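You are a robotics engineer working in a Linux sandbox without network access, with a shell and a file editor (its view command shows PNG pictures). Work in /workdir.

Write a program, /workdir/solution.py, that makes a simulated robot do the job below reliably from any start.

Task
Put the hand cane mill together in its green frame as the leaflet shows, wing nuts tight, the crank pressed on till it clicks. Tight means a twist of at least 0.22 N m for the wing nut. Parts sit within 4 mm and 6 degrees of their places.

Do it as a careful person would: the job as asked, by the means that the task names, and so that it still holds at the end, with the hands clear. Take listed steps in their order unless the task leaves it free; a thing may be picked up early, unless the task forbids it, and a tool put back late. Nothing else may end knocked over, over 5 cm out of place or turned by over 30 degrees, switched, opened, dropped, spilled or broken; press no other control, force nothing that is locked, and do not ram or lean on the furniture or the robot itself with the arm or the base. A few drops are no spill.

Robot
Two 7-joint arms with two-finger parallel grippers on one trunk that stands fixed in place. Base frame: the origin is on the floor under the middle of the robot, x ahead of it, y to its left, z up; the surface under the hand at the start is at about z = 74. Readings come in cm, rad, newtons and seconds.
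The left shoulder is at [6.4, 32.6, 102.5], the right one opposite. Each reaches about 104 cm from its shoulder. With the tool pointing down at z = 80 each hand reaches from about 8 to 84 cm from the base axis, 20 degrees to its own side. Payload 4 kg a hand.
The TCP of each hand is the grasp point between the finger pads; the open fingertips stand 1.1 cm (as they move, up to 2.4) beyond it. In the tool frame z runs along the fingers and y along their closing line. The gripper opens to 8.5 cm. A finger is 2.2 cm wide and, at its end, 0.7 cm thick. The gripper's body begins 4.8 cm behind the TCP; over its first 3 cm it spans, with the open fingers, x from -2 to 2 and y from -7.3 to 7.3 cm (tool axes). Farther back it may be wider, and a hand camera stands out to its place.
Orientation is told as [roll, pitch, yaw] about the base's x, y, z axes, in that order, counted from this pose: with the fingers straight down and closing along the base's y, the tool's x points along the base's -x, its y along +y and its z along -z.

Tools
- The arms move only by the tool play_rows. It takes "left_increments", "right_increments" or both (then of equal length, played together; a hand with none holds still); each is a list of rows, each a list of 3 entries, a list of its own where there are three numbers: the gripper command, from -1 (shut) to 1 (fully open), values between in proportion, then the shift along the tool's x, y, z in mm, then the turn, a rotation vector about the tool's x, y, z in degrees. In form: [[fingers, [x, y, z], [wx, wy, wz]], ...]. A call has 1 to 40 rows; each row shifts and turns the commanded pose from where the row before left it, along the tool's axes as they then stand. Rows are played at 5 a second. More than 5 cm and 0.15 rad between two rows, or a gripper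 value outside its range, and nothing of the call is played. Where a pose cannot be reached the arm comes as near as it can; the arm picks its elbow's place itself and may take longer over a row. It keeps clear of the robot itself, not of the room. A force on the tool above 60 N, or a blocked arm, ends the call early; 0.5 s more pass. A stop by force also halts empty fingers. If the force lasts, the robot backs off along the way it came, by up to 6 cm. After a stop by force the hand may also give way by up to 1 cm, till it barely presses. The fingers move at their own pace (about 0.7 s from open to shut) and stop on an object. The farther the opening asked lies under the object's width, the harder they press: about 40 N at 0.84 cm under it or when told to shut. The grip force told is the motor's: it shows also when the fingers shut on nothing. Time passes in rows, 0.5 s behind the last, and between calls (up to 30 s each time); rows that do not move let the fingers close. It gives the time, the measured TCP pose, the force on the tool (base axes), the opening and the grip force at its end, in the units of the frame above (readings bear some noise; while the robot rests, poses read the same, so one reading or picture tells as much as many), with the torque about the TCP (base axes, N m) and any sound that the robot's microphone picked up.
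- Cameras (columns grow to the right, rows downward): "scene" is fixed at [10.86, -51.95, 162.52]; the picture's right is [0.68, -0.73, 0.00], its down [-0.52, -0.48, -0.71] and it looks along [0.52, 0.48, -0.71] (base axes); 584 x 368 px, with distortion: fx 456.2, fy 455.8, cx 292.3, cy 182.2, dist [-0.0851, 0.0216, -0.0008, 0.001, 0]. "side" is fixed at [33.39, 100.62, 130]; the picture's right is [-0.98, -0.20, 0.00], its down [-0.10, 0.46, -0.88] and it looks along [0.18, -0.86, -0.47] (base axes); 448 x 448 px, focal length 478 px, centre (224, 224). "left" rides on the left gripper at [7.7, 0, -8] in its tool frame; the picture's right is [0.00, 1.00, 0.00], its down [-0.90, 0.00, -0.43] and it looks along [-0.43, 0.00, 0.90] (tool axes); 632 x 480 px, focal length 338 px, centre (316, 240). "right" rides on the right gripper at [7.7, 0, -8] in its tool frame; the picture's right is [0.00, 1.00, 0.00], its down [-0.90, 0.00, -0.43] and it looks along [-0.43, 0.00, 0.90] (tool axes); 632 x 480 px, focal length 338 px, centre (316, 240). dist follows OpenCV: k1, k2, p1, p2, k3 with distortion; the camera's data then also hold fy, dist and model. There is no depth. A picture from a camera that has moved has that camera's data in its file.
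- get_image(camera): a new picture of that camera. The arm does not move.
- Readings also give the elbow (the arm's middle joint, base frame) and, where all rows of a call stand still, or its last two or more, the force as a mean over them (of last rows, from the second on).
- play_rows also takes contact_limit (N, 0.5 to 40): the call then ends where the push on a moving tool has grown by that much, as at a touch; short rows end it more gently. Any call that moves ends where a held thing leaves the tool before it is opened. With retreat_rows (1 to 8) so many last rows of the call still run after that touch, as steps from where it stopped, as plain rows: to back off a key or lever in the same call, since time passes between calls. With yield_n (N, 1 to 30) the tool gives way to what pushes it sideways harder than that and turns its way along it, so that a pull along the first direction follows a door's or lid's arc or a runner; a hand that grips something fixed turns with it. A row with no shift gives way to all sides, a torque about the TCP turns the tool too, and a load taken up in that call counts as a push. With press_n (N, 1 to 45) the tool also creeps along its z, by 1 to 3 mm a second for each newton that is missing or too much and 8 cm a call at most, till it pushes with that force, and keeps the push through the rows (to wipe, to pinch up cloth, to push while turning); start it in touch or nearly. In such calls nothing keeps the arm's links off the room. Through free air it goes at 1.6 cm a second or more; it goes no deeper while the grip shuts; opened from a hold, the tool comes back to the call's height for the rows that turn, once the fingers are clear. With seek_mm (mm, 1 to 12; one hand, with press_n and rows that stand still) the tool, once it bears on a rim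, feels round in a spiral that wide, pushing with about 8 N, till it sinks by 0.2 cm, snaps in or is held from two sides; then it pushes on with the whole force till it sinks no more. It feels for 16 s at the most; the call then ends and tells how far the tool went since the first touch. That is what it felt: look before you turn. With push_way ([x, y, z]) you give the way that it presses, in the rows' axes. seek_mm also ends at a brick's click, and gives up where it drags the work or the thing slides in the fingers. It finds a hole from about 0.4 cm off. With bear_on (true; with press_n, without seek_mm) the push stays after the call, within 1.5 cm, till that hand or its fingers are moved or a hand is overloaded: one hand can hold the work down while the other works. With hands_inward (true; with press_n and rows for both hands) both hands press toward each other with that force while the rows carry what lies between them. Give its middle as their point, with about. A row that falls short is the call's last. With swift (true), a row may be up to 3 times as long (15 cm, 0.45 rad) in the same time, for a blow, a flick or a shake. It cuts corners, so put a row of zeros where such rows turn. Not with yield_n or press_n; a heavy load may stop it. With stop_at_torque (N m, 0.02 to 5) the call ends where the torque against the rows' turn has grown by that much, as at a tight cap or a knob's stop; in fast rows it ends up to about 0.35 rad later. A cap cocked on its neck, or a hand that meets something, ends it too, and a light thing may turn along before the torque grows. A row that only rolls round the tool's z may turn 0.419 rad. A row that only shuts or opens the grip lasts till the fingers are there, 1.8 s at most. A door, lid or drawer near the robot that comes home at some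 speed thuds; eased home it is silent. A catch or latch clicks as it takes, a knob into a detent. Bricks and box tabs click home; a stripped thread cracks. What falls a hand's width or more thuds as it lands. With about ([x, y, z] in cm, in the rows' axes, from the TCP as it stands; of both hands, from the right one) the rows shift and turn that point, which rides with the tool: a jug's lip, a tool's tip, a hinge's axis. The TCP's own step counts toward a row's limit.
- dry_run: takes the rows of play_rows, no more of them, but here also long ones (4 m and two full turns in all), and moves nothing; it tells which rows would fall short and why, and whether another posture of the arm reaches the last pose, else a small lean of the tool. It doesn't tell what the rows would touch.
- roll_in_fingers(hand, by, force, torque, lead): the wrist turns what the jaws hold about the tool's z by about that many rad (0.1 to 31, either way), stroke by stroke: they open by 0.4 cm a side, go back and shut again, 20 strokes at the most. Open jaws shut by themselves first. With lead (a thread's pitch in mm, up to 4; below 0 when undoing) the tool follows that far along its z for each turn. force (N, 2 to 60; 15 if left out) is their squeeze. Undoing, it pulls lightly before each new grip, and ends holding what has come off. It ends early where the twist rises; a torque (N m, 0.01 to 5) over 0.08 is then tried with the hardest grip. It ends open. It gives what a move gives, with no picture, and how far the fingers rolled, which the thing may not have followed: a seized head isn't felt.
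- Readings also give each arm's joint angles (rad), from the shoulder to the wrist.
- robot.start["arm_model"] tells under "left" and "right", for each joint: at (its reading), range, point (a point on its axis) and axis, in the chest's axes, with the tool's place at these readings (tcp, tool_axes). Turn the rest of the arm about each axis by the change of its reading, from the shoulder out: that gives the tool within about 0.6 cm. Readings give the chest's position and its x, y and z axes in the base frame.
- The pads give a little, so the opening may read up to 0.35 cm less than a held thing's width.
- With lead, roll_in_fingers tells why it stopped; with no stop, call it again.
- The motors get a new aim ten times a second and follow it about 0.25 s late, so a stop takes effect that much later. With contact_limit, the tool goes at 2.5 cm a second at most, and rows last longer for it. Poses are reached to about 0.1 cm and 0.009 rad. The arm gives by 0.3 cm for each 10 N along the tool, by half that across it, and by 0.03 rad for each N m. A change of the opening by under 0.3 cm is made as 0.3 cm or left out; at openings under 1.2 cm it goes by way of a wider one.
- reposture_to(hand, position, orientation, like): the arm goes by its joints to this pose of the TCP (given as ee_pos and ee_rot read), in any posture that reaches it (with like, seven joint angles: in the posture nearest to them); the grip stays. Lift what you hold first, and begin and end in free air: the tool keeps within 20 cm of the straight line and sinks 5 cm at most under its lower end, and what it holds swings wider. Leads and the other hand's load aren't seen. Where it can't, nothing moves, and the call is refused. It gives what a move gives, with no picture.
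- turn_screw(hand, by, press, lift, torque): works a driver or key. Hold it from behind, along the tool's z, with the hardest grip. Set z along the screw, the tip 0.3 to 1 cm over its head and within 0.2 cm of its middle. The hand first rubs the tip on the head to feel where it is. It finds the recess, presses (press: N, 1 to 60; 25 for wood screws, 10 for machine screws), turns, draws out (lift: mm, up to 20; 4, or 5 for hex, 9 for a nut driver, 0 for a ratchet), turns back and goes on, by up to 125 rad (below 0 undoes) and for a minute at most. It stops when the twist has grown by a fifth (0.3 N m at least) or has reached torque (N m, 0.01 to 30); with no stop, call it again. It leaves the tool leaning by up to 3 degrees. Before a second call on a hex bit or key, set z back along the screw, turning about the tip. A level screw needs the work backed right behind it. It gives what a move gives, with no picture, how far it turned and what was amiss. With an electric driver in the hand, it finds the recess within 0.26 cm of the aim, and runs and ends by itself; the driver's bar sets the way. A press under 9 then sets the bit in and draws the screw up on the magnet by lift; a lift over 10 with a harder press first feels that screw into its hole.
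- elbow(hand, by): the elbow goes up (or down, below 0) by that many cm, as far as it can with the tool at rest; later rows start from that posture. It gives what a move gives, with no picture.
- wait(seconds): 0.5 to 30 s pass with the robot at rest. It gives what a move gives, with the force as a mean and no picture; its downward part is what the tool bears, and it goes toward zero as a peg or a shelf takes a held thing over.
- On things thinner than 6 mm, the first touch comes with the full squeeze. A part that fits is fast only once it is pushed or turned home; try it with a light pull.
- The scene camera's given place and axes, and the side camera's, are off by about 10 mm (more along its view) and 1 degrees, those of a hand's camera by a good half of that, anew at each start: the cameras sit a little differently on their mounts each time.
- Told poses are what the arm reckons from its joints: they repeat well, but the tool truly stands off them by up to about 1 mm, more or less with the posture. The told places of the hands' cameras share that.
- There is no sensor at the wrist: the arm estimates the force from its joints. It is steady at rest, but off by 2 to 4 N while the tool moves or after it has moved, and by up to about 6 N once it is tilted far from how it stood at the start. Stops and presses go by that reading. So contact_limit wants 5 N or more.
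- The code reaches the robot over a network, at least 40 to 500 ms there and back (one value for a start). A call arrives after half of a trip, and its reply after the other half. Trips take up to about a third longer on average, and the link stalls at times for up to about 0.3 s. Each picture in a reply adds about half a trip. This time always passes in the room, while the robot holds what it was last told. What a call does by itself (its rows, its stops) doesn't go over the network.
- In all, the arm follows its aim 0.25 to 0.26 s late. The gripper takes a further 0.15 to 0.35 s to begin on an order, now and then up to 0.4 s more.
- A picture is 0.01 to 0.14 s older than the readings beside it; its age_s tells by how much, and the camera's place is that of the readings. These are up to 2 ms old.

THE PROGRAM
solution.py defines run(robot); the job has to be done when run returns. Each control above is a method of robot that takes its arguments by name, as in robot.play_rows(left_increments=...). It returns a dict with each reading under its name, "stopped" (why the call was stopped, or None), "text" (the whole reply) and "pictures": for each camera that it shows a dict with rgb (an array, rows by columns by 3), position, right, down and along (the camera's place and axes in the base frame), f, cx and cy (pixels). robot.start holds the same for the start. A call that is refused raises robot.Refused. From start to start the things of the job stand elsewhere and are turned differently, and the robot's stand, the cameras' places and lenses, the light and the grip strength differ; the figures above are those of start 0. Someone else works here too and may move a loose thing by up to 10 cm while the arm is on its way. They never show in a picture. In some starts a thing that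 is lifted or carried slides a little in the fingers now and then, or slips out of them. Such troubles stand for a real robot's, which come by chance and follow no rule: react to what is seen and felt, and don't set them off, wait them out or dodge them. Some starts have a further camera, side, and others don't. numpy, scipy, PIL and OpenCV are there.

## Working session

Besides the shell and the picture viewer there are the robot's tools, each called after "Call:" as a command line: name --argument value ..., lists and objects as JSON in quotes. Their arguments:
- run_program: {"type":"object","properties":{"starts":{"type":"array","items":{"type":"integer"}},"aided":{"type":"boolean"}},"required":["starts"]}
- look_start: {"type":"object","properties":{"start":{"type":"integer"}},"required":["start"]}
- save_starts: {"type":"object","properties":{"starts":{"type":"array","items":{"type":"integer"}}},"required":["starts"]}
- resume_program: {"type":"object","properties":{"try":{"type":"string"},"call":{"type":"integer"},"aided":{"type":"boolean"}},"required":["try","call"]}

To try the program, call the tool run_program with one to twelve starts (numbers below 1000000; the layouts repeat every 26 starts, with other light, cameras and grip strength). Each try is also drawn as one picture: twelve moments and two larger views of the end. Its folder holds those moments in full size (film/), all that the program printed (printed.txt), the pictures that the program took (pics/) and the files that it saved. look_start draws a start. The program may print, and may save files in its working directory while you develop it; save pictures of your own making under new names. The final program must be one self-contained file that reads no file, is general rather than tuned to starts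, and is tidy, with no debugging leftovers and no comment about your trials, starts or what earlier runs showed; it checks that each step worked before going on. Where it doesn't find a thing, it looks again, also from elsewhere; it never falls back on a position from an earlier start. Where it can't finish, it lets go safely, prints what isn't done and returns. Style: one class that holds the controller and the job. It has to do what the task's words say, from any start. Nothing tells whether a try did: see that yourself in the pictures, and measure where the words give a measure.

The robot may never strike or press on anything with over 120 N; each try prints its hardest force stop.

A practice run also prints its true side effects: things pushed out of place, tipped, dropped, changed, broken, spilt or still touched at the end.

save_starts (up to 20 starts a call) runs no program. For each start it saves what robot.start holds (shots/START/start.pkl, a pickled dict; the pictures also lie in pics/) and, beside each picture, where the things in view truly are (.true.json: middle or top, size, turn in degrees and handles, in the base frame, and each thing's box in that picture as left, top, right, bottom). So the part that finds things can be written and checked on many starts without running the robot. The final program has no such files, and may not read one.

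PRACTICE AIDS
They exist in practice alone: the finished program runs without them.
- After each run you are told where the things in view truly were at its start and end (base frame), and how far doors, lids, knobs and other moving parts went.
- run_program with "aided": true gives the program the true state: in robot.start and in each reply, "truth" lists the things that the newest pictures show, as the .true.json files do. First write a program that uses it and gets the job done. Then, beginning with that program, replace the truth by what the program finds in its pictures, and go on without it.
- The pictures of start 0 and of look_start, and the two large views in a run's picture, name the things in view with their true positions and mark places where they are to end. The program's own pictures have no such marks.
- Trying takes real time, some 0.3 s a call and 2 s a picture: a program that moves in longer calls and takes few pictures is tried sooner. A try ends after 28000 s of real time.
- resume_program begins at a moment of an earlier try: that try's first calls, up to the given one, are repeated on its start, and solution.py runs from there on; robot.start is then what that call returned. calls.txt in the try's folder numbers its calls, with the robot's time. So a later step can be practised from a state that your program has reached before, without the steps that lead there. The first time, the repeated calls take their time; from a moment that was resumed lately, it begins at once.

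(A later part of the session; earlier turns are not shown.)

View /workdir/tmp/a.png

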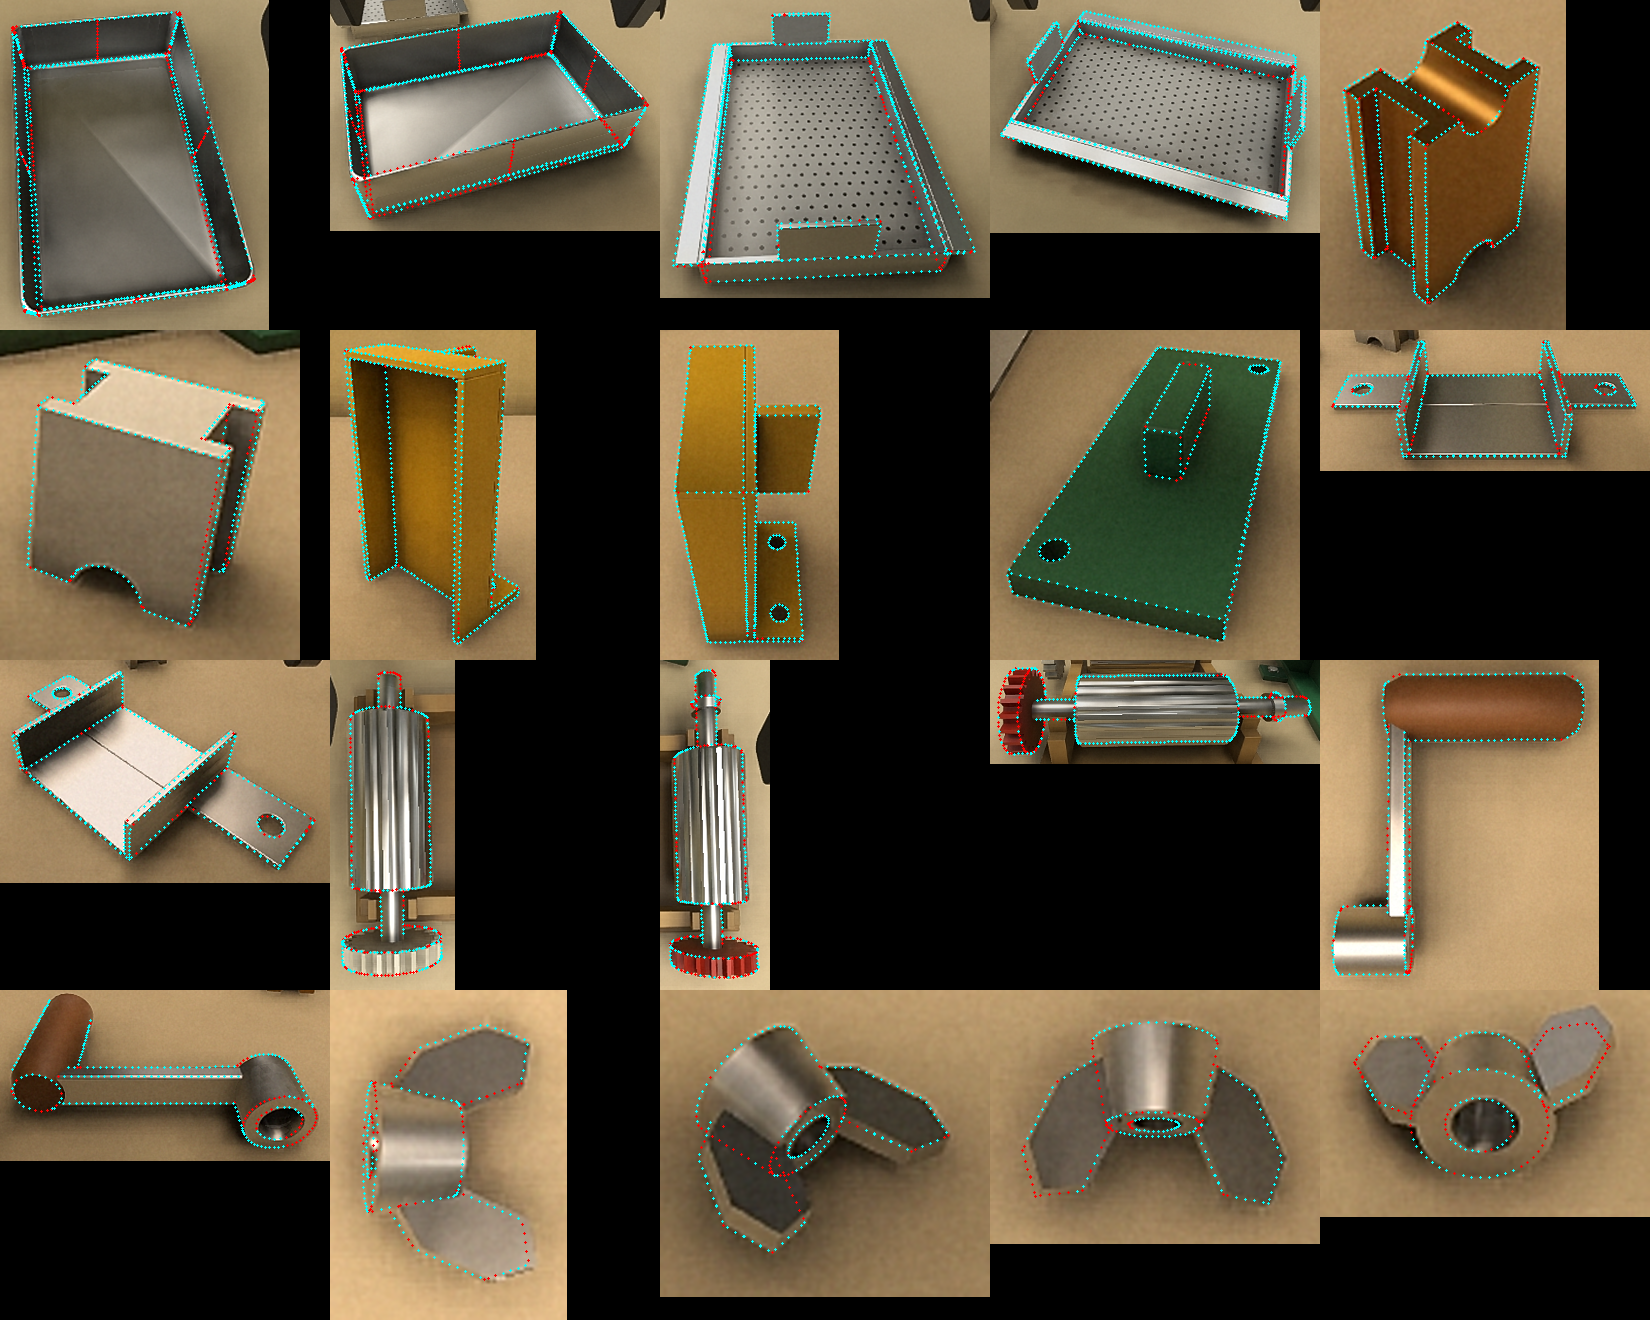

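```bash
cd /workdir; ls; ls src exp tmp runs; wc -l src/* exp/*
```

```text
exp
pics
runs
shots
solution.py
src
start0
tmp
tools_ba.py
tools_fit.py
tools_g.py
tools_m.py
tools_r.py
exp:
e1.py
e2.py
e3.py
e4.py
kin.py
lib0.py
pm.py

runs:
003_start1
004_start0
005_start1
006_start1
007_start1

src:
a_head.py
b_model.py
d_see.py

tmp:
T5.pkl
V.pkl
a.png
b.png
frame.pkl
he1.npy
parts.pkl
   70 src/a_head.py
   97 src/b_model.py
  104 src/d_see.py
   18 exp/e1.py
   19 exp/e2.py
   31 exp/e3.py
   17 exp/e4.py
   84 exp/kin.py
   49 exp/lib0.py
   63 exp/pm.py
  552 total
```

```bash
cd /workdir; cat src/a_head.py src/b_model.py src/d_see.py
```

```text
"""Puts the hand cane mill together, in the order of its leaflet.

Every part has a model made of convex solids. The hand cameras are calibrated on the frame, parts are
found by fitting the edges of their models to the pictures, and the same models keep the hands clear.
Lengths are in cm, poses are 4 x 4 matrices.
"""
import itertools

import cv2
import numpy as np
from scipy.spatial import ConvexHull
from scipy.spatial.transform import Rotation

X, Y, Z = np.eye(3)


# ---------------------------------------------------------------- poses

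def pose(at=(0, 0, 0), rot=None):
    out = np.eye(4)
    out[:3, 3] = at
    if rot is not None:
        out[:3, :3] = rot
    return out


def shift(x=0.0, y=0.0, z=0.0):
    return pose((x, y, z))


def turn(axis, degrees):
    return pose(rot=Rotation.from_rotvec(np.radians(degrees) * np.asarray(axis, float)).as_matrix())


def twist(v):
    """The pose for a shift and a rotation vector."""
    return pose(v[:3], Rotation.from_rotvec(v[3:6]).as_matrix())


def untwist(T):
    return np.r_[T[:3, 3], Rotation.from_matrix(T[:3, :3]).as_rotvec()]


def inv(T):
    return pose(-T[:3, :3].T @ T[:3, 3], T[:3, :3].T)


def place(T, points):
    return np.asarray(points) @ T[:3, :3].T + T[:3, 3]


def moved(T, by):
    """T shifted along the base's axes."""
    return pose(by) @ T


def apart(A, B):
    """Distance and angle (degrees) between two poses."""
    v = untwist(inv(A) @ B)
    return np.linalg.norm(v[:3]), np.degrees(np.linalg.norm(v[3:]))


def between(A, B, share):
    v = untwist(inv(A) @ B)
    return A @ twist(v * share)


def unit(v):
    return v / np.maximum(np.linalg.norm(v, axis=-1, keepdims=True), 1e-9)


# ---------------------------------------------------------------- solids and their edges

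def box(xs, ys, zs):
    return np.array(list(itertools.product(xs, ys, zs)), float)


def prism(axis, ends, outline):
    """A convex outline, given in the other two axes, drawn out along an axis (0, 1 or 2)."""
    return np.vstack([np.insert(np.array(outline, float), axis, end, axis=1) for end in ends])


def circle(axis, level, at, radius, sides=24):
    angles = (np.arange(sides) + 0.5) * 2 * np.pi / sides
    return prism(axis, [level], np.array(at) + radius * np.c_[np.cos(angles), np.sin(angles)])


def rod(axis, at, *stations, sides=24):
    """A round solid from its (level, radius) stations."""
    return np.vstack([circle(axis, level, at, radius, sides) for level, radius in stations])


def both(axis, *solids):
    """The solids and their mirror images."""
    return [solid * np.where(np.arange(3) == axis, sign, 1) for solid in solids for sign in (1, -1)]


class Model:
    """A union of convex solids, with points along its edges and along outlines drawn on it."""

    def __init__(self, solids, outlines=(), step=0.25):
        self.corners = np.vstack(list(solids) + list(outlines))
        planes, edges, first = [], [], 0
        for solid in solids:
            hull = ConvexHull(solid)
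            faces = hull.equations
            planes.append(faces[np.unique(faces.round(4) + 0.0, axis=0, return_index=True)[1]])
            for face, k in np.argwhere(hull.neighbors > np.arange(len(faces))[:, None]):
                normals = faces[face, :3], faces[hull.neighbors[face, k], :3]
                if normals[0] @ normals[1] < 0.9999:
                    edges.append(np.r_[first + np.delete(hull.simplices[face], k), normals[0], normals[1]])
            first += len(solid)
        for outline in outlines:
            edges += [np.r_[first + i, first + (i + 1) % len(outline), np.zeros(6)] for i in range(len(outline))]
            first += len(outline)
        self.planes = np.vstack(planes).astype(np.float32)
        self.starts = np.cumsum([0] + [len(p) for p in planes[:-1]])
        self.low, self.high = self.corners.min(0), self.corners.max(0)
        self.middle = (self.low + self.high) / 2
        self.radius = np.linalg.norm(self.corners - self.middle, axis=1).max()
        self.sample(np.array(edges), step)

    def sample(self, edges, step):
        ends = edges[:, :2].astype(int)
        spans = self.corners[ends[:, 1]] - self.corners[ends[:, 0]]
        counts = np.ceil(np.linalg.norm(spans, axis=1) / step).astype(int)
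        edge = np.repeat(np.arange(len(edges)), counts)
        share = np.concatenate([(np.arange(n) + 0.5) / n for n in counts])
        points = self.corners[ends[edge, 0]] + share[:, None] * spans[edge]
        sides = edges[edge, 2:].reshape(-1, 2, 3)
        across = np.cross(unit(spans[edge]), sides[:, 0])
        angles = (np.arange(24) + 0.5) * np.pi / 12
        filled = np.mean([self.distance(points + 0.02 * (np.cos(a) * sides[:, 0] + np.sin(a) * across)) < 1e-4
                          for a in angles], axis=0)
        drawn = ~sides.any((1, 2))
        smooth = ((sides[:, 0] * sides[:, 1]).sum(1) > 0.85)
        keep = drawn | np.where(smooth, filled < 0.6, (np.abs(filled - 0.5) > 0.1) & (filled < 0.9))
        self.ends, self.share = ends[edge][keep], share[keep]
        self.points, self.sides, self.smooth = points[keep], sides[keep], smooth[keep]
        self.steps = (spans / counts[:, None])[edge][keep]

    def distance(self, points):
        """How far the points lie outside, at least; below zero inside."""
        heights = points.astype(np.float32) @ self.planes[:, :3].T + self.planes[:, 3]
        return np.maximum.reduceat(heights, self.starts, axis=1).min(1)

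    def hides(self, points, eye, grow=-0.02):
        """Which points the model hides from the eye."""
        hidden = np.zeros(len(points), bool)
        ways = unit(points - eye)
        near = np.linalg.norm(np.cross(ways, self.middle - eye), axis=1) < self.radius + max(grow, 0)
        if near.any():
            at_point = points[near].astype(np.float32) @ self.planes[:, :3].T + (self.planes[:, 3] - np.float32(grow))
            at_eye = (self.planes[:, :3] @ eye + self.planes[:, 3] - grow).astype(np.float32)
            drop = at_point - at_eye
            crossing = at_point / np.where(np.abs(drop) < 1e-6, np.float32(1e-6), drop)
            enter = np.maximum.reduceat(np.where(drop > -1e-6, crossing, 0), self.starts, axis=1)
            leave = np.minimum.reduceat(np.where(drop > -1e-6, 1, crossing), self.starts, axis=1)
            hidden[near] = (np.maximum(enter, 0) < np.minimum(leave, 1)).any(1)
        return hidden

    def visible(self, eye):
        """The edge points in sight of the eye, which is given in the model's axes."""
        facing = np.einsum("nij,nj->ni", self.sides, eye - self.points)
        seen = np.flatnonzero(np.where(self.smooth, facing[:, 0] * facing[:, 1] < 0, facing.max(1) >= 0))
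        return seen[~self.hides(self.points[seen], eye)]


# ---------------------------------------------------------------- pictures

class View:
    """A hand camera's picture, its place, and the strength and direction of its edges."""

    def __init__(self, rgb, camera, focal, centre):
        self.rgb, self.camera, self.focal, self.centre = rgb, camera, focal, np.array(centre) - 0.5
        self.size = np.array(rgb.shape[1::-1])
        level = cv2.GaussianBlur(np.log(rgb.astype(np.float32) + 40), (0, 0), 0.7)
        dx, dy = (cv2.Scharr(level, -1, *order, scale=1 / 32) for order in ((1, 0), (0, 1)))
        field = np.dstack([(dx * dx - dy * dy).mean(2), (2 * dx * dy).mean(2)])
        strength = np.linalg.norm(field, axis=2) ** 0.5
        self.edges = field / (strength[..., None] + 1e-6)
        self.floor = max(2.0 * float(np.percentile(strength, 35)), 0.005)

    def pixels(self, points):
        """Where points in the camera's axes show."""
        return points[..., :2] / np.maximum(points[..., 2:], 0.5) * self.focal + self.centre

    def inside(self, pixels, border=3):
        return ((pixels > border) & (pixels < self.size - 1 - border)).all(-1)

    def peaks(self, pixels, normals, reach, count=4):
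        """Offsets and weights of the strongest edges that cross each normal within reach."""
        offsets = np.arange(-reach - 1, reach + 1.01, 0.5)
        grid = (pixels[:, None] + offsets[:, None] * normals[:, None]).astype(np.float32)
        along = np.c_[-normals[:, 1], normals[:, 0]].astype(np.float32)[:, None]
        field = sum(cv2.remap(self.edges, grid + k * along, None, cv2.INTER_CUBIC) for k in (-1, 0, 1)) / 3
        double = np.c_[normals[:, 0] ** 2 - normals[:, 1] ** 2, 2 * normals[:, 0] * normals[:, 1]]
        profile = np.einsum("nsk,nk->ns", field, double)
        before, here, after = profile[:, :-2], profile[:, 1:-1], profile[:, 2:]
        aligned = here > 0.75 * np.linalg.norm(field, axis=2)[:, 1:-1]
        height = np.where((here > before) & (here >= after) & (here > self.floor) & aligned, here, 0)
        exact = offsets[1:-1] + 0.25 * (after - before) / np.maximum(2 * here - before - after, 1e-6)
        nearby = cv2.dilate(height, np.ones((1, 11)))
        weight = height / (height + 2.5 * self.floor) * (height / (nearby + 1e-6))
        best = np.argsort(-weight, axis=1)[:, :count]
        return np.take_along_axis(exact, best, 1).clip(-99, 99), np.take_along_axis(weight, best, 1)


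class Sight:
    """The edges of one model in one view, paired with edges of the picture near them."""

    def __init__(self, view, model, T, blockers, reach):
        self.view = view
        seen = model.visible(inv(T)[:3, 3])
        points = place(T, model.points[seen])
        keep = (points[:, 2] > 1) & view.inside(view.pixels(points))
        for other, S, grow in blockers:
            back = inv(S)
            keep[keep] = ~other.hides(place(back, points[keep]), back[:3, 3], grow)
        self.seen, points = seen[keep], points[keep]
        self.points, self.start = model.points[self.seen], view.pixels(points)
        steps = view.pixels(points + model.steps[self.seen] @ T[:3, :3].T) - self.start
        self.length = np.linalg.norm(steps, axis=1)
        self.normals = unit(np.c_[-steps[:, 1], steps[:, 0]])
        if len(points):
            self.offsets, self.weights = view.peaks(self.start, self.normals, reach)
        else:
            self.offsets = self.weights = np.zeros((0, 4))

    def misses(self, points, spread):
        """Each point's distance from its edge, and how much it counts."""
        gaps = ((self.view.pixels(points) - self.start) * self.normals).sum(1)[:, None] - self.offsets
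        likely = self.weights * np.exp(-0.5 * (gaps / spread) ** 2)
        total = likely.sum(1)
        return (likely * gaps).sum(1) / (total + 1e-9), total / (total + 0.25)

    def slopes(self, points):
        """How a miss grows as its point moves in the camera's axes."""
        flat = self.normals * (self.view.focal / points[:, 2:])
        return np.c_[flat, -(flat * points[:, :2]).sum(1) / points[:, 2]]


def fit_edges(scene, sigmas, reaches=(10, 5, 3), start=None):
    """Finds the unknowns that lay the models' edges onto those of the pictures.

    scene(x) lists (view, model, its pose in the camera, blockers); sigmas tell how far from zero each
    unknown may be. Returns the unknowns, and for each entry the matched and the visible edge length.
    """
    sigmas = np.asarray(sigmas, float)
    x = np.zeros(len(sigmas)) if start is None else np.array(start, float)
    for reach in reaches:
        entries = scene(x)
        sights = [Sight(*entry, reach) for entry in entries]
        poses = np.array([entry[2] for entry in entries])
        rates = np.array([[entry[2] for entry in scene(x + 1e-5 * e)] for e in np.eye(len(x))])
        rates, origin = (rates - poses)[:, :, :3] / 1e-5, x
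        for spread in np.geomspace(0.6 * reach, 0.22 * reach, 6):
            normal, pull = np.diag(sigmas ** -2), x / sigmas ** 2
            for k, sight in enumerate(sights):
                extended = np.c_[sight.points, np.ones(len(sight.points))]
                points = extended @ (poses[k, :3] + np.tensordot(x - origin, rates[:, k], 1)).T
                miss, trust = sight.misses(points, spread)
                outer = (sight.slopes(points)[:, :, None] * extended[:, None]).reshape(-1, 12)
                jacobian = outer @ rates[:, k].reshape(-1, 12).T
                weighted = jacobian.T * (trust * sight.length / (8 * max(spread, 0.7) ** 2))
                normal, pull = normal + weighted @ jacobian, pull + weighted @ miss
            x = x - 1.3 * np.linalg.solve(normal, pull)
    support = [(sight.length @ np.minimum(1.3 * sight.misses(place(entry[2], sight.points), 0.9)[1], 1),
                sight.length.sum()) for sight, entry in zip(sights, scene(x))]
    return x, np.array(support)
```

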